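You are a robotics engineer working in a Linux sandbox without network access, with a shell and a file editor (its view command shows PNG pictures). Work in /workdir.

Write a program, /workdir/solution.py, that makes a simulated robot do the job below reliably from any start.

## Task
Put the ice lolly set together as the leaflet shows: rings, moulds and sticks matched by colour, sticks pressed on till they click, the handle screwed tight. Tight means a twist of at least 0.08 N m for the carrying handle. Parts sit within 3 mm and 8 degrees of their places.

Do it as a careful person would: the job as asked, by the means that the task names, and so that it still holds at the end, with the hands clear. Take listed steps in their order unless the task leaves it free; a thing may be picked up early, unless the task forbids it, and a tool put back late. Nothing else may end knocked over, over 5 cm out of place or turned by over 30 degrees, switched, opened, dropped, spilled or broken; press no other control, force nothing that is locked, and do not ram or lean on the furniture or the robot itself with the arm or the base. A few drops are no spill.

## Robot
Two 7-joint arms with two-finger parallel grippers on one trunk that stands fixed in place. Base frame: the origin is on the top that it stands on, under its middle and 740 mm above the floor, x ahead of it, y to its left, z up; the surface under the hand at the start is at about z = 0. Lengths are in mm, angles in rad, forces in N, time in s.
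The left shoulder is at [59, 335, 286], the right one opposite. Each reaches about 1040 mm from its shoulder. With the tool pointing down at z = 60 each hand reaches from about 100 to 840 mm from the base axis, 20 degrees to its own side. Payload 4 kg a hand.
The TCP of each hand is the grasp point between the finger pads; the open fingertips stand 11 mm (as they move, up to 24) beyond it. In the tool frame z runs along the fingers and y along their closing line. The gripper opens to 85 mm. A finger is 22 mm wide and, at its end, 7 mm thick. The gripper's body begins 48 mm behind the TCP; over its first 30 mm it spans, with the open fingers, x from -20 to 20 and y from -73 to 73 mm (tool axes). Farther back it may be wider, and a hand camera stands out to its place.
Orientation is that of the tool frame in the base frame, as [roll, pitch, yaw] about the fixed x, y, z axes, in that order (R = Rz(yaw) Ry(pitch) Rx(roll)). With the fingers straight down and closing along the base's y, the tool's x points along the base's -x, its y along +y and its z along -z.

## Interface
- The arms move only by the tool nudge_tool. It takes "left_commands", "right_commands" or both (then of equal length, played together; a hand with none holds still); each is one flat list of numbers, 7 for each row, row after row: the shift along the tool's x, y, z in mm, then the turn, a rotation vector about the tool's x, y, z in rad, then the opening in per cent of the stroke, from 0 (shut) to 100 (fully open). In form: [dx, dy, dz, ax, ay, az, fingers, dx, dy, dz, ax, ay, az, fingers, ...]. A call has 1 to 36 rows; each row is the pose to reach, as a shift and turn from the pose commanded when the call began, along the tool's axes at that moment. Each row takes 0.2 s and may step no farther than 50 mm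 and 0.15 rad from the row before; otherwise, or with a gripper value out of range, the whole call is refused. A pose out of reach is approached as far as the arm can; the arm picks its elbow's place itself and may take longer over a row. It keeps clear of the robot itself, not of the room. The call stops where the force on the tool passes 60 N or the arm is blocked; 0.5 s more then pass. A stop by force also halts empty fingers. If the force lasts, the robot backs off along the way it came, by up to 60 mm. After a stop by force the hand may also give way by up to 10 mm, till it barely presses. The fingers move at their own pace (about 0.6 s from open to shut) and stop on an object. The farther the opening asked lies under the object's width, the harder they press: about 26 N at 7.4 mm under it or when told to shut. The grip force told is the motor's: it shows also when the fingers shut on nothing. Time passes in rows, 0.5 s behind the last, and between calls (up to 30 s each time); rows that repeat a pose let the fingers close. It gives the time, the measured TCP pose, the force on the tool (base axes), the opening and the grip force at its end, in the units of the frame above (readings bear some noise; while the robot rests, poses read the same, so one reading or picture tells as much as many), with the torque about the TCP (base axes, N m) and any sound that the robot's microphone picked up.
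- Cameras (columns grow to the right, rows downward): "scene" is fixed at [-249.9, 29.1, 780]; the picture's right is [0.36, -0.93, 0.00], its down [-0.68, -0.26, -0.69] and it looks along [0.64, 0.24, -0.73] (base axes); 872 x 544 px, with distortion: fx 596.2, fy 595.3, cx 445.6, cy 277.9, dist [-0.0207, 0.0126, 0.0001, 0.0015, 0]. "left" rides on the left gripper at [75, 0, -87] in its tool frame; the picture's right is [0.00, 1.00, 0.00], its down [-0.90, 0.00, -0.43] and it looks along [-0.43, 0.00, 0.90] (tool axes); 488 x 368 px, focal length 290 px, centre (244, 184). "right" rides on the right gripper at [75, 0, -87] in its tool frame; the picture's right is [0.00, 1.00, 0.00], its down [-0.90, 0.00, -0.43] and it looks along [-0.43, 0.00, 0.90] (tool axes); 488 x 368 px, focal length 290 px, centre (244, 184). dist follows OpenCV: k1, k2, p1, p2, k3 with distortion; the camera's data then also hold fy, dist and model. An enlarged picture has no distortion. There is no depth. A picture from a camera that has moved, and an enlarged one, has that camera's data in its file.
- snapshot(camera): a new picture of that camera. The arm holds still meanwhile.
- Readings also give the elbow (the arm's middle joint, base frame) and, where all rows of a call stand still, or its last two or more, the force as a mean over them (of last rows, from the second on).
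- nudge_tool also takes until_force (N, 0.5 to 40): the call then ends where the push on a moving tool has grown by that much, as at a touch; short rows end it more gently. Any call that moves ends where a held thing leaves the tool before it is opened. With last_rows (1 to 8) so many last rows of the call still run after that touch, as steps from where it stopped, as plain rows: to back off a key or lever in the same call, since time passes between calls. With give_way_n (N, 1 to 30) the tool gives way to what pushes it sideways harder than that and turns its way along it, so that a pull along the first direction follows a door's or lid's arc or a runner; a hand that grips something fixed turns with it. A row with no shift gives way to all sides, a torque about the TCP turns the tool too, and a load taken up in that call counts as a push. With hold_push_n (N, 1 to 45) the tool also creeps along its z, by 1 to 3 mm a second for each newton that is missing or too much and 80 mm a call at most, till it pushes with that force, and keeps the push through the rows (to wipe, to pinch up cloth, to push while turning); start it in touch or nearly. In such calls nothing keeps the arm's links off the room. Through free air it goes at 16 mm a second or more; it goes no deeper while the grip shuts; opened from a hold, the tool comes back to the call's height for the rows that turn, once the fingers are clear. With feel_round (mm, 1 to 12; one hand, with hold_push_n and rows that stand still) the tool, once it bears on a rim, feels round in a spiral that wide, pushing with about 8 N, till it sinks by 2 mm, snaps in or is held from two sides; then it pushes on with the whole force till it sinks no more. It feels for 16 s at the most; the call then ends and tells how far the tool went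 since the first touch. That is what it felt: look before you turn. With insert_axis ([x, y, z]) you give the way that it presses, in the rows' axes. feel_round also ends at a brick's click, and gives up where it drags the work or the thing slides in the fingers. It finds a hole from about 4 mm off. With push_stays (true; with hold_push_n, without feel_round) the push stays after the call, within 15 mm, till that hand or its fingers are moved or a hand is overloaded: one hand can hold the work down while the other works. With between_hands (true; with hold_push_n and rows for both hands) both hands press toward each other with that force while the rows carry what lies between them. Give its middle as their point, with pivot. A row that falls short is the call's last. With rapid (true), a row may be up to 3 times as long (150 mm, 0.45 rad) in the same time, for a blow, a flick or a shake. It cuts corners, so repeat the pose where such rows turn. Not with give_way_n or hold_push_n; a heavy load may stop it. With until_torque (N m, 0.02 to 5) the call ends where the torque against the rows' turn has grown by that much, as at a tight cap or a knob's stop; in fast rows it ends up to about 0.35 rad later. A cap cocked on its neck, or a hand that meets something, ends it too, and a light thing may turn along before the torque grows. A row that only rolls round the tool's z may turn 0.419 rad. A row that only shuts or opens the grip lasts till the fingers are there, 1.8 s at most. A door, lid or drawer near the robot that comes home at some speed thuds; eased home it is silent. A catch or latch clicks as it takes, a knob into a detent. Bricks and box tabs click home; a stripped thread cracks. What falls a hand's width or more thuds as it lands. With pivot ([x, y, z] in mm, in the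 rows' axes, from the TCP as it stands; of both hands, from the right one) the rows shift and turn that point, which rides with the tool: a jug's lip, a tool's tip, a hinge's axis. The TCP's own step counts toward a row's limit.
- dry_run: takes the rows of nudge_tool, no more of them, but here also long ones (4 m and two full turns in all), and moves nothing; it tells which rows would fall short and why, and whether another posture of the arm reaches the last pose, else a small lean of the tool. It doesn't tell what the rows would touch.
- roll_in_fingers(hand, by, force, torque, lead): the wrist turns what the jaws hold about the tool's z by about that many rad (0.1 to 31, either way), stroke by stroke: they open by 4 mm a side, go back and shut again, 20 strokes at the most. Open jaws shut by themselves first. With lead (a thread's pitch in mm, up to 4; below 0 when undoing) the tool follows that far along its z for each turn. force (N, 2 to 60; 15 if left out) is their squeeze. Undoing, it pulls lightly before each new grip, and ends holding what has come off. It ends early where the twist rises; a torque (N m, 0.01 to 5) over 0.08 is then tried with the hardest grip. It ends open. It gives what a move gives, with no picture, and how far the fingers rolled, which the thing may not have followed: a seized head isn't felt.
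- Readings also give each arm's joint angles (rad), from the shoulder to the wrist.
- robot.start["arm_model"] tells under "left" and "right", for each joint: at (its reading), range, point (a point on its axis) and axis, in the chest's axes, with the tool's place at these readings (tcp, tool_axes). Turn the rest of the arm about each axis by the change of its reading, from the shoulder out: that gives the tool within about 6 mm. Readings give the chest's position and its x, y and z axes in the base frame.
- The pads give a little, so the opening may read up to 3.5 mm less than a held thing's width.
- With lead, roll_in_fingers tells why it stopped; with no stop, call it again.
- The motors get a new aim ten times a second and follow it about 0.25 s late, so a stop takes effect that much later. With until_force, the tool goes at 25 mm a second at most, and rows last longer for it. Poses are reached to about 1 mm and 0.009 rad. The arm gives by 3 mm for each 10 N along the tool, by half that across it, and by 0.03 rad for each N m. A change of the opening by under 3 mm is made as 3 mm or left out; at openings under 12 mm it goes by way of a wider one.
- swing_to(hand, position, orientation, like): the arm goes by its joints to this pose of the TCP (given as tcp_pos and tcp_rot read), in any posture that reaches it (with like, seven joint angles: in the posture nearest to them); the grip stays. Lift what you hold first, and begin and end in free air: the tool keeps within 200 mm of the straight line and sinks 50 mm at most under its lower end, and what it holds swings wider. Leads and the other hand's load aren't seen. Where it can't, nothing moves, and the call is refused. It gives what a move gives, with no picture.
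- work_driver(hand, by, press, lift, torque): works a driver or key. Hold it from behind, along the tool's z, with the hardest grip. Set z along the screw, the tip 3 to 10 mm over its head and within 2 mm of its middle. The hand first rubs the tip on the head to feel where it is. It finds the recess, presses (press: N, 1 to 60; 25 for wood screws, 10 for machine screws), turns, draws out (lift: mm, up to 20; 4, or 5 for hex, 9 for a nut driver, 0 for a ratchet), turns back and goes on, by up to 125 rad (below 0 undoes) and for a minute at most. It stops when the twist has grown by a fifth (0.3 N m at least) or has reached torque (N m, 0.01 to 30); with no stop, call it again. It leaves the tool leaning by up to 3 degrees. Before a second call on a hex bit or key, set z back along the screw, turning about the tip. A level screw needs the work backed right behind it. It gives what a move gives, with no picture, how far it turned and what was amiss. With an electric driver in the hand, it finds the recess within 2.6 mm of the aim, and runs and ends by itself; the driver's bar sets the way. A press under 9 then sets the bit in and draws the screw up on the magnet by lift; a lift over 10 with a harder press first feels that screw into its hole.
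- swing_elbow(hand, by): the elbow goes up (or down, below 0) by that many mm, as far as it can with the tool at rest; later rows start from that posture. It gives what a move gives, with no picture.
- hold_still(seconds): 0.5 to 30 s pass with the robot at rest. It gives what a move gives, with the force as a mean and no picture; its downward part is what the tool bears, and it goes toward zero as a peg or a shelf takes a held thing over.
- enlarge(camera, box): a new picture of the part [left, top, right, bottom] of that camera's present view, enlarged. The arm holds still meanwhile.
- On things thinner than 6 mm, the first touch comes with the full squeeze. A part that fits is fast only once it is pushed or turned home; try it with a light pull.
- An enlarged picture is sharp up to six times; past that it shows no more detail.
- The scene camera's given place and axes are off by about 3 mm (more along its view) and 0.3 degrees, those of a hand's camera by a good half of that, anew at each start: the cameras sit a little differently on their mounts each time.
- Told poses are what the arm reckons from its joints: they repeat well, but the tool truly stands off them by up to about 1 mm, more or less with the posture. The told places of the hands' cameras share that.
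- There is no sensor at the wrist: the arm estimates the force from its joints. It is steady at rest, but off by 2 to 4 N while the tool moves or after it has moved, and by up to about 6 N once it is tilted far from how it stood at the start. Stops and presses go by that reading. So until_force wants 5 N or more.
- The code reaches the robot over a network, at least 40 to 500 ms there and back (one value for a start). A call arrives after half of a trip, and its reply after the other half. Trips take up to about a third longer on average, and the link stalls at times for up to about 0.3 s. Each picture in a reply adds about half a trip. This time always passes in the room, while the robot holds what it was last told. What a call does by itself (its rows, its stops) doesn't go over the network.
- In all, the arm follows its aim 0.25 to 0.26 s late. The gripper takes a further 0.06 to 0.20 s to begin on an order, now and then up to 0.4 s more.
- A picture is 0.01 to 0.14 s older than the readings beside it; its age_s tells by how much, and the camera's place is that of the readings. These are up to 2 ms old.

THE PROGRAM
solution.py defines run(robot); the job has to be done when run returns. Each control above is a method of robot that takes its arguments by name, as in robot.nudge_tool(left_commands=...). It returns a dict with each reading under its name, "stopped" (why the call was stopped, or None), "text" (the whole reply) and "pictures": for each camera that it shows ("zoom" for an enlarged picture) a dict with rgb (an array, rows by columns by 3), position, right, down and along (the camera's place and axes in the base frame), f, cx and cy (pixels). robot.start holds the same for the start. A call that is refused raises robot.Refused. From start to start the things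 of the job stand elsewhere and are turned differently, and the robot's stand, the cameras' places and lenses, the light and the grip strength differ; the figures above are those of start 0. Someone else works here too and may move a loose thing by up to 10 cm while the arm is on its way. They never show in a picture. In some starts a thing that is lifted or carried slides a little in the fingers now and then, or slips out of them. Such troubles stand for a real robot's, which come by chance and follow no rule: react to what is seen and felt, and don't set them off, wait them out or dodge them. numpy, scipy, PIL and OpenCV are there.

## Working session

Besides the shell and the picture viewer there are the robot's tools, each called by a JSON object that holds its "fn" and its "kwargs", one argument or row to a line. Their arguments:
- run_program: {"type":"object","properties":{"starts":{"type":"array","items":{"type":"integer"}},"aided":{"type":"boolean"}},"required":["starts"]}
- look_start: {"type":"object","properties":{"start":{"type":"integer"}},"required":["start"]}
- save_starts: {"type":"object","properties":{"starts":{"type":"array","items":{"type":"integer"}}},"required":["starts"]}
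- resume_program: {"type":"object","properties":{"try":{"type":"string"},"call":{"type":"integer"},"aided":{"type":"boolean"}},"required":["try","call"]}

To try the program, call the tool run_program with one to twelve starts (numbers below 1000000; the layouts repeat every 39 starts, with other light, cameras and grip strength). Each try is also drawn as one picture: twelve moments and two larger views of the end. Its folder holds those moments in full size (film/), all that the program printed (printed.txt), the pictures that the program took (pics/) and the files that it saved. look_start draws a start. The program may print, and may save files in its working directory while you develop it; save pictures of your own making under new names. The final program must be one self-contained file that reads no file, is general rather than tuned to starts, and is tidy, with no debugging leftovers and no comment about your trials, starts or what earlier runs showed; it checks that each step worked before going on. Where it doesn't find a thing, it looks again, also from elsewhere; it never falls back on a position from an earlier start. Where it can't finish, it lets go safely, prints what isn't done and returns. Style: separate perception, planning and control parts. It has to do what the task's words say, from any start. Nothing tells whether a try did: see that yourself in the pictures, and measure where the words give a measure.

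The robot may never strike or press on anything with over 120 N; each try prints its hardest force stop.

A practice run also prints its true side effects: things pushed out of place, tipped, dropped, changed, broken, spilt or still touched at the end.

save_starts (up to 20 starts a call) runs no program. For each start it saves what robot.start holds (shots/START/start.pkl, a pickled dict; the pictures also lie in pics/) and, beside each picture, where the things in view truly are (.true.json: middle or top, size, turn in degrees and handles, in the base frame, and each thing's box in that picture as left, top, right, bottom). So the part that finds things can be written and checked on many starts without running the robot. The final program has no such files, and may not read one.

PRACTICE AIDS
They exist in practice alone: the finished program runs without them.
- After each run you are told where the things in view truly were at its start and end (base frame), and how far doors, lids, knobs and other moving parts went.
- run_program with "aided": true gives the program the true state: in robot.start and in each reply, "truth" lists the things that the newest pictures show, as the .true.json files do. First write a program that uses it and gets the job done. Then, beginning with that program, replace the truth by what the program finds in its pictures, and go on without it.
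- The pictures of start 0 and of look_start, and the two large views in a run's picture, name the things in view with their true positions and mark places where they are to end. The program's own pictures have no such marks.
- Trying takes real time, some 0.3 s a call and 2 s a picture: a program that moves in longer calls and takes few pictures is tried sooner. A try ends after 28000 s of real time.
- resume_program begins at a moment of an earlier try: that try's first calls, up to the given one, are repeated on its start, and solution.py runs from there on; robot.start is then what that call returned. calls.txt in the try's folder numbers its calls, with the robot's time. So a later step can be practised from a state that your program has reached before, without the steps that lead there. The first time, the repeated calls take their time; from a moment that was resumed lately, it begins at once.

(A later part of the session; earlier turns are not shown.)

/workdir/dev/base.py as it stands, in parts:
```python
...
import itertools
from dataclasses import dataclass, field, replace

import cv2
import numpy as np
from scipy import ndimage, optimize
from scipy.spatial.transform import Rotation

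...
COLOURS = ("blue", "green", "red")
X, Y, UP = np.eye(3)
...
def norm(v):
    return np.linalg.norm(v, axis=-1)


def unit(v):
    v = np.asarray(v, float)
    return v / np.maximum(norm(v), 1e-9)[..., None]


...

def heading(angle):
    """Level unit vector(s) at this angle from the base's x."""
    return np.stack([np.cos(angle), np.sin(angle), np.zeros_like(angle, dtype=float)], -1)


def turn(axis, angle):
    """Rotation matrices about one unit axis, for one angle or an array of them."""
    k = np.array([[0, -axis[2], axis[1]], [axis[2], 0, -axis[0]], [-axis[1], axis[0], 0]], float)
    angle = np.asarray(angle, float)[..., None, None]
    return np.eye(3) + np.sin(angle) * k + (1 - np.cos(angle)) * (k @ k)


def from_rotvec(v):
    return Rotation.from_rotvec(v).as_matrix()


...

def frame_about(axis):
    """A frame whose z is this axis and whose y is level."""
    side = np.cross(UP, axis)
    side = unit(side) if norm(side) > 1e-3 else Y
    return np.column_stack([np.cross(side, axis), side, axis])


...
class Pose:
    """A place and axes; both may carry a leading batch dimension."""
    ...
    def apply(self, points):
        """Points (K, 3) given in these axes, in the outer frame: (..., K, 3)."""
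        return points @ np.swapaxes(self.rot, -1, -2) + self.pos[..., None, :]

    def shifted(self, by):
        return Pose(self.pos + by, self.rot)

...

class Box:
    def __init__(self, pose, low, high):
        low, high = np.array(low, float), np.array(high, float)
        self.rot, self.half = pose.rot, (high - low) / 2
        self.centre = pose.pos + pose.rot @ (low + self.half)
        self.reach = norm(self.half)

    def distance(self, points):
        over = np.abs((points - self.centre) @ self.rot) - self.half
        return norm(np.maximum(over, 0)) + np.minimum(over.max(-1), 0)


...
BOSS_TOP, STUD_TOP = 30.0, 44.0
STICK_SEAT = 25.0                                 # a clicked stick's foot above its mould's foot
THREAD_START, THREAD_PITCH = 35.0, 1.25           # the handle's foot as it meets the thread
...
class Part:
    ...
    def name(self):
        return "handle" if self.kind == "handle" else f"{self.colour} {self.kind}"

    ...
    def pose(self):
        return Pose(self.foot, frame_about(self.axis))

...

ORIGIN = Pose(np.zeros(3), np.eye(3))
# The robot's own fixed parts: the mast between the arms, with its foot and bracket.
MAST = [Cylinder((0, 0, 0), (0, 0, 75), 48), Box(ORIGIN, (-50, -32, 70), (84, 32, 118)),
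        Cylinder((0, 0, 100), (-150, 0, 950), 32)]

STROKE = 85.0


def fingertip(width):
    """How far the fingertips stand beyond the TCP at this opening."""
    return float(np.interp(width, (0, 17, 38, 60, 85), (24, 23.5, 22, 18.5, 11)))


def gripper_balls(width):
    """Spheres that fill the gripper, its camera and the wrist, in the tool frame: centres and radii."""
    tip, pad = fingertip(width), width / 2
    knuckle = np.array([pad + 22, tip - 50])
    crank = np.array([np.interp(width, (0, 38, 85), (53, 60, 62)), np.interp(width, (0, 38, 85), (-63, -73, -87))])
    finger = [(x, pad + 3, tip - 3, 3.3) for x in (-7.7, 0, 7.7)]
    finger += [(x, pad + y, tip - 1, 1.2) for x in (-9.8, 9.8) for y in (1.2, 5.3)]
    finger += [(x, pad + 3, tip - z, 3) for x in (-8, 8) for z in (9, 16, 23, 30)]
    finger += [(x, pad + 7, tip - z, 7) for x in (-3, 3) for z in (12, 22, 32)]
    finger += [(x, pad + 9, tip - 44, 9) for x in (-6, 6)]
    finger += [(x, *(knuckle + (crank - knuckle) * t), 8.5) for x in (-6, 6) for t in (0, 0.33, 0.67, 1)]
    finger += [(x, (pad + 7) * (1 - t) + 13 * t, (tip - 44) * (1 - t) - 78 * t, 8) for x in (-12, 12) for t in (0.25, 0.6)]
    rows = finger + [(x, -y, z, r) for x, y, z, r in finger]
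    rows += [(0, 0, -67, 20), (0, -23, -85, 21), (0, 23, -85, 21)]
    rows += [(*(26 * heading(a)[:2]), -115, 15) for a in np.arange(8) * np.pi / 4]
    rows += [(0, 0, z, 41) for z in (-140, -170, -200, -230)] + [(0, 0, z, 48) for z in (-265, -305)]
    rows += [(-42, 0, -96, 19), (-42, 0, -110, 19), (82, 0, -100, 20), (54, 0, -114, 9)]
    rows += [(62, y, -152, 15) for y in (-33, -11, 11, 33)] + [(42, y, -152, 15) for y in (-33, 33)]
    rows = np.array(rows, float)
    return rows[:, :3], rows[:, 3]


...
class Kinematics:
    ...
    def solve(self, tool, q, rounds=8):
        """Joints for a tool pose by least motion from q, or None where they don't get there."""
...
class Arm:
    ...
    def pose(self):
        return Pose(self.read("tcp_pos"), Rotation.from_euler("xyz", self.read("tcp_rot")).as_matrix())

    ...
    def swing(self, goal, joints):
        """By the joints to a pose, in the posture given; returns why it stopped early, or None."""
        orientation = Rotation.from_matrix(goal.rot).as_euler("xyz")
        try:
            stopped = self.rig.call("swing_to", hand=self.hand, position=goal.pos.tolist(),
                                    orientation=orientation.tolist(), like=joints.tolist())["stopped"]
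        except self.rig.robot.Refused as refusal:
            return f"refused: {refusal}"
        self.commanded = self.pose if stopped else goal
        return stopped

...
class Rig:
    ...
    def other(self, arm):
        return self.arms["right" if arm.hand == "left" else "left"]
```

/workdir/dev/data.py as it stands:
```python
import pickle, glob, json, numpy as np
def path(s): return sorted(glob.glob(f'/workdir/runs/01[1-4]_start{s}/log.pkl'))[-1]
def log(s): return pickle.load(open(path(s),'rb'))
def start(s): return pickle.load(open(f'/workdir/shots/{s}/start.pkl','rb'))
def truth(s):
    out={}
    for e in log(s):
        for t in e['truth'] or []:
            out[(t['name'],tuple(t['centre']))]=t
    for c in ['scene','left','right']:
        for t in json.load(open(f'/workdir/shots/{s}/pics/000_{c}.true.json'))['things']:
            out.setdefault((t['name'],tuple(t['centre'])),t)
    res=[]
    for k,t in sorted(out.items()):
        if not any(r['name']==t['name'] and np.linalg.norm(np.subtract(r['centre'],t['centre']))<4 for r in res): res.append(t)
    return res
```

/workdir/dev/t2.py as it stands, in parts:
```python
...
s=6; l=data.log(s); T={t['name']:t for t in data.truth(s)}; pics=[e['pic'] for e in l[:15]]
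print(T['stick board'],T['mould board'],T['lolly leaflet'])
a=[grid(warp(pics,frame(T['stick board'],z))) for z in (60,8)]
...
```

View /workdir/v/m.png

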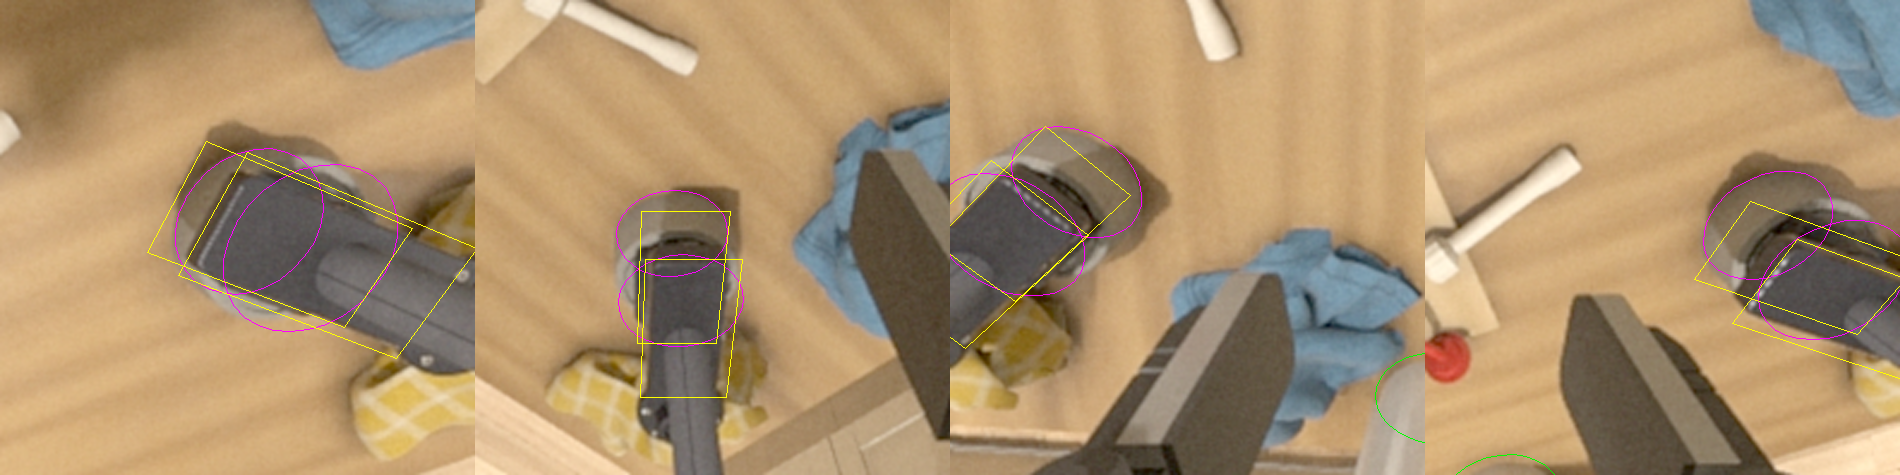

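```bash
cd /workdir && python3 - <<'E'
s=open('src/00_head.py').read()
s=s[:s.index('class Box:')].rstrip()+'\n'
s=s.replace("from dataclasses import dataclass, field, replace\n","from dataclasses import dataclass, replace\nfrom functools import cache, cached_property\n").replace("from scipy import ndimage, optimize\n","from scipy import ndimage\n")
s=s.replace('''def frame_about(axis):
    """A frame whose z is this axis and whose y is level."""
    side = np.cross(UP, axis)
    side = unit(side) if norm(side) > 1e-3 else Y
    return np.column_stack([np.cross(side, axis), side, axis])
''','''def frame_about(axis):
    """Frame(s) whose z is this axis and whose y is level."""
    side = unit(np.cross(UP, axis) + 1e-6 * Y)
    return np.stack([np.cross(side, axis), side, axis], -1)
''')
s=s.replace('''def heading(angle):''','''def ramp(value, zero, one):
    return np.clip((value - zero) / (one - zero), 0, 1)


def heading(angle):''')
s=s.replace('''    def shifted(self, by):''','''    def local(self, points):
        """Points of the outer frame in these axes."""
        return (points - self.pos) @ self.rot

    def shifted(self, by):''')
s+='''

ORIGIN = Pose(np.zeros(3), np.eye(3))


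def flat_pose(x, y, yaw):
    return Pose(np.stack([x, y, np.zeros_like(x, dtype=float)], -1), turn(UP, yaw))


def axial_pose(foot, axis=UP):
    return Pose(np.asarray(foot, float), frame_about(unit(axis)))
'''
open('src/00_head.py','w').write(s)
E
cat > src/10_shapes.py <<'E'


# ======================================================================================
# Solids. Each tells its distance from points, and its outline as seen from an eye: points
# on it, with outward normals that stand square to the line of sight.
# ======================================================================================

OUTLINE_STEP = 2.5


@dataclass(eq=False)
class Box:
    """Its outline is that of its +z face."""
    pose: Pose
    half: np.ndarray
    tint: str = "pale"

    @classmethod
    def spanning(cls, low, high, frame=ORIGIN, tint="pale"):
        low, high = np.array(low, float), np.array(high, float)
        return cls(frame @ ORIGIN.shifted((low + high) / 2), (high - low) / 2, tint)

    @property
    def bounds(self):
        return self.pose.pos, norm(self.half)

    def distance(self, points):
        over = np.abs(self.pose.local(points)) - self.half
        return norm(np.maximum(over, 0)) + np.minimum(over.max(-1), 0)

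    def corners(self):
        return self.pose.apply(self.half * list(itertools.product((-1, 1), repeat=3)))

    def outline(self, eye):
        points, normals = [], []
        for out, along in ((X, Y), (-X, Y), (Y, X), (-Y, X)):
            span = self.half @ along
            edge = self.half * (out + UP) + np.arange(4 - span, span - 3, 2 * OUTLINE_STEP)[:, None] * along
            normal = unit(np.cross(along, edge - self.pose.local(eye)))
            points.append(edge)
            normals.append(normal * np.sign(normal @ out)[:, None])
        return self.pose.apply(np.vstack(points)), np.vstack(normals) @ self.pose.rot.T


class Profile:
    """The side view of a turned body: corners (height, radius) from its foot to its top."""

    CELL, BORDER = 0.25, 30.0

    def __init__(self, *corners):
        self.corners = np.array([(corners[0][0], 0), *corners, (corners[-1][0], 0)], float)
        self.length, self.radius = self.corners.max(0)
        heights = np.arange(-self.BORDER, self.length + self.BORDER, self.CELL)[:, None]
        inside = np.arange(0, self.radius + self.BORDER, self.CELL) < self.radius_at(heights)
        self.field = self.CELL * (ndimage.distance_transform_edt(~inside) - ndimage.distance_transform_edt(inside))
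        self.field -= np.sign(self.field) * self.CELL / 2

    def radius_at(self, height):
        return np.interp(height, *self.corners.T, left=0, right=0)

    def distance(self, height, radius):
        row, column = (height + self.BORDER) / self.CELL, radius / self.CELL
        near_row, near_column = np.clip(row, 0, len(self.field) - 1), np.minimum(column, self.field.shape[1] - 1)
        beyond = self.CELL * np.hypot(row - near_row, column - near_column)
        return self.field[(near_row + 0.5).astype(int), (near_column + 0.5).astype(int)] + beyond

    @cached_property
    def slopes(self):
        """The outward normal of each side, as its angle above the level."""
        rise, spread = np.diff(self.corners, axis=0).T
        return np.arctan2(-spread, rise)

    @cached_property
    def rims(self):
        """Samples round the corners: height, radius, azimuth, and the range of their normals' slopes."""
        return np.array([(height, radius, azimuth, low, high)
                         for (height, radius), low, high in zip(self.corners[1:], self.slopes, self.slopes[1:])
                         for azimuth in np.linspace(0, 2 * np.pi, int(2 * np.pi * radius / OUTLINE_STEP), False)]).T

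    @cached_property
    def flanks(self):
        """Samples along the sides: height, radius and their normals' slope."""
        return np.array([(*(a + (b - a) * (height - a[0]) / (b[0] - a[0])), slope)
                         for a, b, slope in zip(self.corners, self.corners[1:], self.slopes)
                         for height in np.arange(a[0] + 1, b[0], OUTLINE_STEP)]).T

    def outline(self, eye):
        height, radius, slope = self.flanks
        facing = (radius + np.tan(slope) * (height - eye[2])) / max(np.hypot(*eye[:2]), 1e-6)
        edge_on = np.abs(facing) < 1
        samples = [np.array([height[edge_on], radius[edge_on],
                             np.arctan2(eye[1], eye[0]) + side * np.arccos(facing[edge_on]), slope[edge_on]])
                   for side in (-1, 1)]
        height, radius, azimuth, low, high = self.rims
        slope = np.arctan((heading(azimuth) @ eye - radius) / (height - eye[2] + 1e-6))
        samples.append(np.array([height, radius, azimuth, slope])[:, (low <= slope) & (slope <= high)])
        height, radius, azimuth, slope = np.hstack(samples)[..., None]
        out = heading(azimuth[:, 0])
        return radius * out + height * UP, np.cos(slope) * out + np.sin(slope) * UP


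@dataclass(eq=False)
class Turned:
    pose: Pose
    profile: Profile
    tint: str = "pale"

    @property
    def bounds(self):
        half = self.profile.length / 2
        return self.pose.pos + half * self.pose.rot[:, 2], np.hypot(half, self.profile.radius)

    def distance(self, points):
        x, y, z = self.pose.local(points).T
        return self.profile.distance(z, np.hypot(x, y))

    def outline(self, eye):
        points, normals = self.profile.outline(self.pose.local(eye))
        return self.pose.apply(points), normals @ self.pose.rot.T


@dataclass(eq=False)
class Balls:
    centres: np.ndarray
    radii: np.ndarray
    tint = None

    @cached_property
    def bounds(self):
        middle = self.centres.mean(0)
        return middle, (norm(self.centres - middle) + self.radii).max()

    def distance(self, points):
        squares = (points ** 2).sum(-1)[:, None] - 2 * points @ self.centres.T + (self.centres ** 2).sum(-1)
        return (np.sqrt(np.maximum(squares, 0)) - self.radii).min(-1)


def gaps(solids, centres, radii=0.0, far=40.0):
    """The gap from each sphere (..., 3) to the nearest solid, capped at far."""
    points = centres.reshape(-1, 3)
    sizes = np.broadcast_to(radii, centres.shape[:-1]).ravel()
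    gap = np.full(len(points), float(far))
    if len(points):
        low, high, largest, squares = points.min(0), points.max(0), sizes.max(), (points ** 2).sum(-1)
        for solid in solids:
            middle, reach = solid.bounds
            if norm(middle - np.clip(middle, low, high)) < reach + far + largest:
                near = np.flatnonzero(squares - 2 * (points @ middle) + middle @ middle < (reach + far + sizes) ** 2)
                gap[near] = np.minimum(gap[near], solid.distance(points[near]) - sizes[near])
    return gap.reshape(centres.shape[:-1])


# ======================================================================================
# The shapes of the set, of the things round it and of the robot
# ======================================================================================

PROFILES = {
    "mould": Profile((0, 12.7), (1.5, 14.2), (30, 14.2), (62, 17.9), (78, 17.9)),
    "stick": Profile((0, 2.8), (2, 4.25), (49, 4.25), (49, 14.6), (53, 14.6), (53, 20.5), (55.5, 21), (57.5, 20.4),
                     (58, 7.5), (92, 7.5), (95, 4.6)),
    "handle": Profile((0, 10), (16, 10), (34, 7), (105, 7), (111, 15.6), (127, 15.6), (132, 12)),
}
STAND_FLOOR, RING_TOP, BOSS_TOP, STUD_TOP = 10.0, 36.0, 30.0, 44.0
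RING_COLOURS = ("red", "green", "blue") * 2       # anticlockwise from the stand's own x
RING_FLOORS = 60 * heading(np.arange(6) * np.pi / 3) + STAND_FLOOR * UP
RING = Profile((0, 19), (RING_TOP - STAND_FLOOR, 19))
STICK_SEAT = 25.0                                 # a clicked stick's foot above its mould's foot
THREAD_START, THREAD_PITCH = 35.0, 1.25           # the handle's foot where it meets the thread


def panel(foot, top, width, tint):
    """A card that leans from a foot line to a top line, both along x; its +z face is on the -y side."""
    foot, top = np.array(foot, float), np.array(top, float)
    slope = unit(top - foot)
    frame = Pose(foot, np.column_stack([X, slope, np.cross(X, slope)]))
    return Box.spanning((-width / 2, 0, -4), (width / 2, norm(top - foot), 0), frame, tint)


# Solids without a tint are kept clear of, but not looked for.
FIXTURES = {
    "stand": [Turned(ORIGIN, Profile((0, 88), (STAND_FLOOR, 88))),
              Turned(ORIGIN, Profile((0, 12), (BOSS_TOP, 10), (BOSS_TOP, 4), (STUD_TOP, 4)), None),
              *(Turned(axial_pose(floor), RING, colour) for floor, colour in zip(RING_FLOORS, RING_COLOURS))],
    "leaflet": [panel((0, -96.5, 1), (0, 58.5, 265), 420, "pale"), panel((0, 92.5, 0), (0, 58.5, 262), 420, None)],
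    "stick board": [Box.spanning((-100, -115, 0), (100, 115, 8)),
                    *(Box.spanning((x - 17, -100, 8), (x + 17, 100, 60)) for x in (0, -70)),
                    Box.spanning((62, -4, 8), (70, 4, 22), tint=None)],
    "mould board": [Box.spanning((-72, -110, 8), (72, 110, 24)), Box.spanning((-75, -115, 0), (75, 115, 8), tint=None)],
}
# Where a part's foot stands when it is in its holder, and how far it must rise to come free.
HOLDERS = {
    "mould": ("mould board", np.array([(x, y, 8) for x in (-36, 36) for y in (-70, 0, 70)], float), 16.0),
    "stick": ("stick board", np.array([(x, y, 11) for x in (-70, 0) for y in (-70, 0, 70)], float), 49.0),
    "handle": ("stick board", np.array([(66, 0, 8)], float), 14.0),
}


@dataclass(eq=False)
class Thing:
    """A fixture or a part; a part's z runs along it, from its foot."""
    kind: str
    colour: str
    pose: Pose
    support: float = 0.0          # the share of its outline that the pictures bear out

    @property
    def name(self):
        return f"{self.colour} {self.kind}" if self.colour in COLOURS else self.kind

    @property
    def length(self):
        return PROFILES[self.kind].length if self.kind in PROFILES else 0.0

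    @property
    def axis(self):
        return self.pose.rot[:, 2]

    def at(self, height):
        return self.pose.pos + np.multiply.outer(height, self.axis)

    @property
    def middle(self):
        return self.at(self.length / 2)

    def placed(self, pose):
        return replace(self, pose=pose)

    def offset_from(self, other):
        """How far apart two estimates of a thing are, at their worst."""
        if self.kind in PROFILES:
            ends = np.array([0, self.length])
            return norm(self.at(ends) - other.at(ends)).max()
        return norm(self.pose.apply(RING_FLOORS) - other.pose.apply(RING_FLOORS)).max()

    @cached_property
    def solids(self):
        if self.kind in PROFILES:
            return [Turned(self.pose, PROFILES[self.kind], self.colour)]
        return [replace(solid, pose=self.pose @ solid.pose) for solid in FIXTURES[self.kind]]

    def skin(self):
        return self.pose.apply(skin_points(self.kind))


@cache
def skin_points(kind):
    """Points all over a part's surface, in its own frame."""
    profile = PROFILES[kind]
    heights = np.arange(4, profile.length, 8.0)
    rings = [*profile.corners[1:-1], *zip(heights, profile.radius_at(heights))]
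    return np.vstack([radius * heading(np.linspace(0, 2 * np.pi, int(radius / 2) + 4, False)) + height * UP
                      for height, radius in rings])


def solids_of(things):
    return [solid for thing in things for solid in thing.solids]


TABLE = Box.spanning((-2000, -2000, -400), (2000, 2000, 0), tint=None)
# The mast between the arms: its foot, bracket and pole.
MAST = [Turned(ORIGIN, Profile((0, 48), (70, 48)), None), Box.spanning((-50, -30, 70), (84, 30, 118), tint=None),
        Box.spanning((-30, -30, 0), (30, 30, 900), axial_pose((10, 0, 100), (-0.18, 0, 1)), None)]
COLUMN = Profile((0, 54), (336, 54))              # an arm's fixed first link

STROKE = 85.0


def fingertip(width):
    """How far the fingertips stand beyond the TCP at this opening."""
    return float(np.interp(width, (0, 17, 38, 60, 85), (24, 23.5, 22, 18.5, 11)))


def finger_balls(width):
    """Spheres (x, y, z, radius in the tool frame) that fill the finger on the +y side, and its linkage."""
    tip, pad = fingertip(width), width / 2
    knuckle = np.array([pad + 22, tip - 50])
    crank = np.array([np.interp(width, (0, 38, 85), (53, 60, 62)), np.interp(width, (0, 38, 85), (-63, -73, -87))])
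    finger = [(x, pad + 3, tip - 3, 3.3) for x in (-7.7, 0, 7.7)]
    finger += [(x, pad + y, tip - 1, 1.2) for x in (-9.8, 9.8) for y in (1.2, 5.3)]
    finger += [(x, pad + 3, tip - z, 3) for x in (-8, 8) for z in (9, 16, 23, 30)]
    finger += [(x, pad + 7, tip - z, 7) for x in (-3, 3) for z in (12, 22, 32)]
    linkage = [(x, pad + 9, tip - 44, 9) for x in (-6, 6)]
    linkage += [(x, *(knuckle + (crank - knuckle) * t), 8.5) for x in (-6, 6) for t in (0, 0.33, 0.67, 1)]
    linkage += [(x, (pad + 7) * (1 - t) + 13 * t, (tip - 44) * (1 - t) - 78 * t, 8) for x in (-12, 12) for t in (0.25, 0.6)]
    return np.array(finger), np.array(linkage)


@cache
def gripper_balls(width):
    """Spheres that fill the gripper, its camera and the wrist, in the tool frame: centres and radii."""
    finger = np.vstack(finger_balls(width))
    rows = [*finger, *finger * (1, -1, 1, 1), (0, 0, -67, 20), (0, -23, -85, 21), (0, 23, -85, 21)]
    rows += [(*(26 * heading(a)[:2]), -115, 15) for a in np.arange(8) * np.pi / 4]
    rows += [(0, 0, z, 41) for z in (-140, -170, -200, -230)] + [(0, 0, z, 48) for z in (-265, -305)]
    rows += [(-42, 0, -96, 19), (-42, 0, -110, 19), (82, 0, -100, 20), (54, 0, -114, 9)]
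    rows += [(62, y, -152, 15) for y in (-33, -11, 11, 33)] + [(42, y, -152, 15) for y in (-33, 33)]
    rows = np.array(rows, float)
    return rows[:, :3], rows[:, 3]
E
cat > src/20_view.py <<'E'


# ======================================================================================
# Perception: pictures
# ======================================================================================

TINTS = (*COLOURS, "pale")


def chroma(rgb):
    """Two measures that shade hardly changes: red against green, and how bluish a pixel is.

    Wood, card and white plastic differ in the second alone."""
    red, green, blue = cv2.split(np.log(cv2.GaussianBlur(rgb, (0, 0), 0.7) + 6))
    return red - green + 0.47 * (blue - green), blue - green


class Eye:
    """What is learnt about a hand's camera: how it sees the table's wood, and how it sits on its mount."""

    def __init__(self):
        self.wood = None
        self.mount = ORIGIN

    def balance(self, views):
        measures = np.array([chroma(view.rgb[:len(view.rgb) * 3 // 5]) for view in views])
        self.wood = float(np.median(measures[:, 0])), float(np.percentile(measures[:, 1], 35))


class View:
    """One picture of a hand's camera."""

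    def __init__(self, picture, eye, tool, width):
        self.eye, self.rgb = eye, picture["rgb"].astype(np.float32)
        axes = np.column_stack([picture[name] for name in ("right", "down", "along")])
        self.told = Pose(np.array(picture["position"], float), Rotation.from_matrix(axes).as_matrix())
        self.focal, self.centre = picture["f"], np.array([picture["cx"], picture["cy"]]) - 0.5
        self.open = self.beside_fingers(tool, width)

    @property
    def camera(self):
        return self.told @ self.eye.mount

    def project(self, points):
        local = self.camera.local(points)
        return self.centre + self.focal * local[..., :2] / np.maximum(local[..., 2:], 1)

    def beside_fingers(self, tool, width):
        """The pixels that the hand's own fingers don't hide."""
        mask = np.ones(self.rgb.shape[:2], np.float32)
        corners = np.array(list(itertools.product((-1, 1), repeat=3)))
        for balls in finger_balls(width):
            points = (balls[:, None, :3] + (balls[:, None, 3:] + 0.7) * corners).reshape(-1, 3)
            for side in (1, -1):
                pixels = self.project(tool.apply(points * (1, side, 1)))
                cv2.fillConvexPoly(mask, cv2.convexHull(np.clip(pixels, -2e4, 2e4).astype(np.int32)), 0)
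        return mask

    @cached_property
    def tints(self):
        """How much each pixel has of each tint. Pale runs from the table's wood, at 0, to white, at 1."""
        ruddy, bluish = (measure - wood for measure, wood in zip(chroma(self.rgb), self.eye.wood))
        blue = ramp(bluish, 0.48, 0.72) * ramp(ruddy, 0.2, 0.1)
        green = ramp(ruddy, -0.08, -0.32) * ramp(bluish, 0.55, 0.35)
        red = ramp(ruddy, 0.08, 0.3)
        pale = np.clip(bluish / 0.4, -0.2, 1) * np.maximum(1 - blue - green - red, 0)
        return np.dstack([blue, green, red, pale]).astype(np.float32)

    def sample(self, image, points):
        """The image's values at points (N, K, 3); 0 outside it."""
        return cv2.remap(image, self.project(points).astype(np.float32), None, cv2.INTER_LINEAR)

    def covers(self, points):
        return self.sample(self.open, points[None])[0] > 0.99


# ======================================================================================
# Perception: fitting shapes to the edges in pictures
# ======================================================================================

@dataclass
class Edges:
    """Points on a thing's outline, and how far along their normals one picture has the edge."""
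    points: np.ndarray
    normals: np.ndarray
    offsets: np.ndarray
    contrasts: np.ndarray
    pixel: float                  # a pixel's size at the thing


def open_outline(solid, view, others):
    """The part of a solid's outline that is in the picture, isn't hidden and has another tint behind it."""
    eye = view.camera.pos
    points, normals = solid.outline(eye)
    keep = view.covers(points) if len(points) else np.zeros(0, bool)
    points, normals = points[keep], normals[keep]
    starts, sights = (points + 0.9 * normals)[:, None], unit(points - eye)[:, None]
    before = starts - sights * np.geomspace(3, 240, 40)[:, None]
    keep = gaps([other for other in others if other is not solid], before, far=1).min(-1, initial=1) > 0.3
    alike = [other for other in others if other is not solid and other.tint == solid.tint != "pale"]
    if isinstance(solid, Turned):
        along = starts + sights * np.sinh(np.linspace(-2, 2, 51))[:, None] * 25
        keep &= gaps([solid, *alike], along, far=1).min(-1, initial=1) > 0.3
    return points[keep], normals[keep]


def find_edges(solid, view, others, reach):
    """Looks up to reach mm to either side of the outline for a step from the solid's tint to another."""
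    points, normals = open_outline(solid, view, others)
    if len(points) < 3:
        return None
    pixel = np.median(view.camera.local(points)[:, 2]) / view.focal
    step = max(pixel / 2, reach / 16)
    count = int(reach / step) + 2
    offsets = np.arange(-count - 4, count + 5) * step
    probes = points[:, None] + offsets[:, None] * normals[:, None]
    tint, rgb = view.sample(view.tints, probes)[..., TINTS.index(solid.tint)], view.sample(view.rgb, probes)
    contrast = np.clip((tint[:, :-8] - tint[:, 8:]) * (3 if solid.tint == "pale" else 1), 0, 1)
    steepness = norm(rgb[:, 5:-3] - rgb[:, 3:-5])
    in_view = view.sample(view.open, probes)
    merit = steepness * contrast * (1 - 0.4 * (offsets[4:-4] / offsets[-5]) ** 2) * in_view[:, :-8] * in_view[:, 8:]
    rows, best = np.arange(len(points)), merit[:, 1:-1].argmax(1) + 1
    low, peak, high = (steepness[rows, best + k] for k in (-1, 0, 1))
    shift = np.clip((high - low) / np.maximum(2 * (2 * peak - low - high), 1e-3), -1, 1)
    return Edges(points, normals, offsets[best + 4] + shift * step, contrast[rows, best], pixel)


def twist_rows(edges, about, axes):
    """How each edge point moves along its normal with a shift and a turn about a point, in these axes."""
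    return np.hstack([edges.normals @ axes, np.cross(edges.points - about, edges.normals) @ axes])


def twisted(pose, twist, about, axes):
    spin = from_rotvec(axes @ twist[3:])
    return Pose(about + spin @ (pose.pos - about) + axes @ twist[:3], spin @ pose.rot)


# How far a first estimate may be off: shifts and turns, one standard deviation each.
LOOSE = np.array([10, 10, 10, 0.3, 0.3, 0.3])
ON_THE_TABLE = np.array([10, 10, 0.15, 1e-4, 1e-4, 0.1])
MOUNT = np.array([1.2, 1.2, 1.8, 0.003, 0.003, 0.003])


def fit(things, views, around=(), reaches=(7, 4, 2.5), spread=None, axes=ORIGIN.rot, eyes=()):
    """The things, moved until their outlines lie on the pictures' edges.

    around are the solids that may hide them. The mounts of the eyes named are set right as well."""
    spreads = [(LOOSE if thing.kind in PROFILES else ON_THE_TABLE) if spread is None else spread for thing in things]
    stiffness = np.concatenate(spreads + [MOUNT] * len(eyes)) ** -2.0
    moved = np.zeros(len(stiffness))
    for reach in reaches:
        others, found = [*around, *solids_of(things)], []
        for (index, thing), view in itertools.product(enumerate(things), views):
            for edges in filter(None, (find_edges(solid, view, others, reach) for solid in thing.solids if solid.tint)):
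                rows = np.zeros((len(edges.points), len(things) + len(eyes), 6))
                rows[:, index] = twist_rows(edges, thing.middle, axes)
                if view.eye in eyes:
                    rows[:, len(things) + eyes.index(view.eye)] = -twist_rows(edges, view.camera.pos, view.camera.rot)
                found.append((rows.reshape(len(rows), -1), edges.offsets, edges.contrasts,
                              np.full(len(rows), 0.3 + 0.7 * edges.pixel), np.full(len(rows), index)))
        if not found:
            return [replace(thing, support=0.0) for thing in things]
        rows, offsets, contrasts, noise, owners = map(np.concatenate, zip(*found))
        change = np.zeros(len(moved))
        for tolerance in np.geomspace(reach / 1.5, reach / 5, 6):
            weights = contrasts / noise ** 2 / (1 + ((offsets - rows @ change) / tolerance) ** 2) ** 2
            change = np.linalg.solve(rows.T @ (rows * weights[:, None]) + np.diag(stiffness),
                                     rows.T @ (weights * offsets) - stiffness * moved)
        moved += change
        borne_out = (np.abs(offsets - rows @ change) < 0.4 + 1.1 * noise) * ramp(contrasts, 0.1, 0.4)
        twists = change.reshape(-1, 6)
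        things = [replace(thing, pose=twisted(thing.pose, twist, thing.middle, axes),
                          support=borne_out[owners == index].sum() / ((owners == index).sum() + 8))
                  for (index, thing), twist in zip(enumerate(things), twists)]
        for eye, twist in zip(eyes, twists[len(things):]):
            eye.mount = eye.mount @ Pose(twist[:3], from_rotvec(twist[3:]))
    return things
E
cat > src/30_find.py <<'E'


# ======================================================================================
# Perception: finding things in a set of pictures
# ======================================================================================

class Volume:
    """For each cell of the space over the table, the mean of the tints that the pictures show there."""

    LOW, HIGH, CELL = np.array([-20.0, -440, 0]), np.array([800.0, 720, 176]), 4.0

    def __init__(self, views, fixtures=()):
        self.shape = ((self.HIGH - self.LOW) / self.CELL).astype(int)
        self.values = np.zeros((*self.shape[[2, 1, 0]], len(TINTS)), np.float32)
        blocks = [solid.corners() for solid in solids_of(fixtures) if isinstance(solid, Box)]
        for layer, values in enumerate(self.values):
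            seen = np.full(values.shape[:2], 0.5, np.float32)
            for view in views:
                tints, weight = self.layer(view, layer * self.CELL, blocks)
                values += tints * weight[..., None]
                seen += weight
            values /= seen[..., None]

    def layer(self, view, z, blocks):
        """A picture's tints laid on the level z, and where it sees that level past the blocks."""
        camera, size = view.camera, tuple(self.shape[:2])
        lens = np.array([[view.focal, 0, view.centre[0]], [0, view.focal, view.centre[1]], [0, 0, 1]])
        warp = lens @ camera.rot.T @ np.column_stack([self.CELL * X, self.CELL * Y, self.LOW + z * UP - camera.pos])
        tints, weight = (cv2.warpPerspective(image, warp, size, flags=cv2.INTER_LINEAR | cv2.WARP_INVERSE_MAP)
                         for image in (view.tints, view.open))
        weight *= warp[2, 0] * np.arange(size[0]) + warp[2, 1] * np.arange(size[1])[:, None] + warp[2, 2] > 0
        for corners in blocks:
            above = part_above(corners, z + 1)
            if len(above) and above[:, 2].max() < camera.pos[2] - 20:
                shadow = camera.pos + (above - camera.pos) * (camera.pos[2] - z) / (camera.pos[2] - above[:, 2:])
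                cells = np.round((shadow - self.LOW)[:, :2] / self.CELL).astype(np.int32)
                cv2.fillConvexPoly(weight, cv2.convexHull(cells), 0)
        return tints, weight

    def read(self, points, tints):
        cells = np.clip(((points - self.LOW) / self.CELL + 0.5).astype(int), 0, self.shape - 1)
        return self.values[cells[..., 2], cells[..., 1], cells[..., 0], tints]

    def places(self, tint, least):
        return self.LOW + self.CELL * np.argwhere(self.values[..., TINTS.index(tint)] > least)[:, ::-1]


def part_above(corners, z):
    """Points whose hull is the part of a convex body that lies above the level z."""
    high, low = corners[corners[:, 2] > z], corners[corners[:, 2] <= z]
    share = (high[:, None, 2:] - z) / (high[:, None, 2:] - low[:, 2:])
    return np.vstack([high, (high[:, None] + share * (low - high[:, None])).reshape(-1, 3)])


def climb(score, states, steps, rng, keep):
    """The best states that a random walk uphill reaches from the best of these, best first."""
    scores = np.concatenate([score(batch) for batch in np.array_split(states, len(states) // 4000 + 1)])
    best = np.argsort(-scores)[:keep]
    states, scores = states[best], scores[best]
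    for scale in np.geomspace(1, 0.15, 50):
        tried = states + scale * steps * rng.standard_normal(states.shape)
        tried_scores = score(tried)
        better = tried_scores > scores
        states[better], scores[better] = tried[better], tried_scores[better]
    order = np.argsort(-scores)
    return states[order], scores[order]


def distinct(things, apart, most):
    kept = []
    for thing in things:
        if all(thing.offset_from(other) > apart for other in kept):
            kept.append(thing)
            if len(kept) == most:
                break
    return kept


def propose_fixture(kind, volume, rng):
    """Likely places of a fixture: where its outline has its tints just inside, and not just outside."""
    solids = [solid for solid in FIXTURES[kind] if solid.tint]
    outlines = [solid.outline(1e4 * UP) for solid in solids]
    tints = np.concatenate([[TINTS.index(solid.tint)] * len(points) for solid, (points, _) in zip(solids, outlines)])
    points, normals = map(np.vstack, zip(*outlines))
    chosen = np.flatnonzero(points[:, 2] < 130)
    chosen = chosen[::len(chosen) // 50]
    inside, outside = (points[chosen] + side * normals[chosen] for side in (-3, 6))
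    tints = tints[chosen]
    most = np.where(tints < len(COLOURS), 1, 0.3 if "board" in kind else 0.6)

    def score(states):
        poses = flat_pose(*states.T)
        steps = volume.read(poses.apply(inside), tints) - volume.read(poses.apply(outside), tints)
        return np.clip(steps / most, -0.3, 1).mean(-1)

    seeds = rng.uniform((100, -300, -np.pi), (750, 620, np.pi), (150000, 3))
    states, _ = climb(score, seeds, np.array([8, 8, 0.06]), rng, 500)
    return distinct((Thing(kind, "pale", flat_pose(*state)) for state in states), 25, 4)


@cache
def part_template(kind):
    """Points within a part and beside it, with the weights of their tints in its score."""
    profile = PROFILES[kind]
    heights = np.union1d(np.arange(3, profile.length, 9.0), [51, 55] if kind == "stick" else [])
    radii = profile.radius_at(heights)
    inside = [height * UP for height in heights]
    inside += [height * UP + (radius - 3) * heading(azimuth) for height, radius in zip(heights, radii) if radius > 12
               for azimuth in np.linspace(0, 2 * np.pi, 8 if radius > 20 else 4, False)]
    beside = [height * UP + side * (radius + 6) * Y for height, radius in zip(heights, radii) for side in (-1, 1)]
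    beside += [-7 * UP, (profile.length + 7) * UP]
    against = 1.0 if kind == "handle" else 0.6
    weights = [1 / len(inside)] * len(inside) + [-against / len(beside)] * len(beside)
    return np.array(inside + beside) - profile.length / 2 * UP, np.array(weights)


def propose_parts(kind, colour, volume, solids, rng):
    """Likely poses of parts of one kind and colour, clear of the solids."""
    points, weights = part_template(kind)
    places = volume.places(colour, 0.4)
    places = places[gaps(solids, places, far=5) > 3]
    if not len(places):
        return []

    def score(states):
        return volume.read(axial_pose(states[:, :3], states[:, 3:]).apply(points), TINTS.index(colour)) @ weights

    count = 120000 if kind == "handle" else 30000
    seeds = np.hstack([rng.choice(places, count) + rng.normal(0, 4, (count, 3)), unit(rng.normal(size=(count, 3)))])
    regions = np.unique(np.round(seeds[:, :2] / 40) @ (1000, 1), return_inverse=True)[1]
    scores = np.concatenate([score(batch) for batch in np.array_split(seeds, 30)])
    order = np.lexsort((-scores, regions))
    ranks = np.arange(count) - np.searchsorted(regions[order], regions[order])
    states, scores = climb(score, seeds[order[ranks < 40]], np.array([4, 4, 4, 0.15, 0.15, 0.15]), rng, 1500)
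    half = PROFILES[kind].length / 2
    parts = (Thing(kind, colour, axial_pose(state[:3] - half * unit(state[3:]), state[3:]), value)
             for state, value in zip(states, scores) if value > 0.1)
    return distinct(parts, 18, 60)


def sunk(part, solids):
    """How deep a part reaches into these solids."""
    return -gaps(solids, part.skin(), far=20).min()
E
cat > dev/build.py <<'E'
import glob,sys
src=''.join(open(f).read() for f in sorted(glob.glob('/workdir/src/*.py')))
open('/workdir/dev/base.py','w').write(src)
if len(sys.argv)>1:
    open('/workdir/solution.py','w').write(src+''.join('\n'+open(f).read() for f in sys.argv[1:] if f!='-'))
E
cat >> dev/data.py <<'E'
def views(s,B):
    from scipy.spatial.transform import Rotation
    eyes={h:B.Eye() for h in B.HANDS}; out=[]
    for e in log(s)[:15]:
        h=e['hand']; r=e['readings']
        out.append(B.View(e['pic'],eyes[h],B.Pose(np.array(r[h+'_tcp_pos']),Rotation.from_euler('xyz',r[h+'_tcp_rot']).as_matrix()),r[h+'_grip_width']))
    for e in eyes.values(): e.balance([v for v in out if v.eye is e])
    return out,eyes
E
cat > dev/t5.py <<'E'
import sys,time; sys.path.insert(0,'dev')
import data,cv2,numpy as np, base as B
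from base import *
cv2.setNumThreads(1)
N={'stand':'lolly stand','leaflet':'lolly leaflet','stick board':'stick board','mould board':'mould board'}
for s in map(int,sys.argv[1:]):
    views,eyes=data.views(s,B); T={t['name']:t for t in data.truth(s)}; rng=np.random.default_rng(0)
    t0=time.time(); vol=Volume(views); t1=time.time(); tp=tf=0; line=''
    for k in FIXTURES:
        a=time.time(); c=propose_fixture(k,vol,rng); b=time.time(); f=[fit([x],views)[0] for x in c]; tp+=b-a; tf+=time.time()-b
        t=T[N[k]]; per=180 if k in('stand','mould board') else 360
        def err(x): return np.hypot(*(x.pose.pos[:2]-t['centre'][:2])), abs((np.degrees(np.arctan2(x.pose.rot[1,0],x.pose.rot[0,0]))-t['yaw']+per/2)%per-per/2)
        good=[i for i,x in enumerate(f) if err(x)[0]<5 and err(x)[1]<3]
        line+=f" | {k[:7]} "+(f"#{good[0]} {err(f[good[0]])[0]:.1f} {err(f[good[0]])[1]:.1f} {f[good[0]].support:.2f}" if good else 'MISS')+f"/{max([x.support for i,x in enumerate(f) if i not in good],default=0):.2f}"
    print(s,f'{t1-t0:.1f} {tp:.1f} {tf:.1f}',line,flush=True)
E
python3 dev/build.py; export OMP_NUM_THREADS=1 OPENBLAS_NUM_THREADS=1; python3 dev/t5.py 0 3 9 21
```

```text
0 3.3 8.9 6.5  | stand #0 0.3 0.0 0.89/0.26 | leaflet #0 0.6 0.1 0.61/0.44 | stick b #0 1.2 0.0 0.69/0.52 | mould b #0 1.0 0.1 0.77/0.36
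3 3.2 10.2 7.3  | stand #0 2.1 0.2 0.83/0.26 | leaflet #0 2.7 1.0 0.66/0.47 | stick b #0 1.3 0.1 0.61/0.30 | mould b #0 2.2 0.0 0.73/0.26
9 3.4 8.7 6.8  | stand #0 1.0 0.0 0.76/0.24 | leaflet #0 1.3 0.1 0.46/0.57 | stick b #0 2.6 0.1 0.59/0.47 | mould b #0 0.7 0.2 0.79/0.28
21 2.7 8.8 6.8  | stand #0 1.0 0.1 0.77/0.24 | leaflet MISS/0.59 | stick b #0 1.0 0.4 0.57/0.37 | mould b MISS/0.34
```

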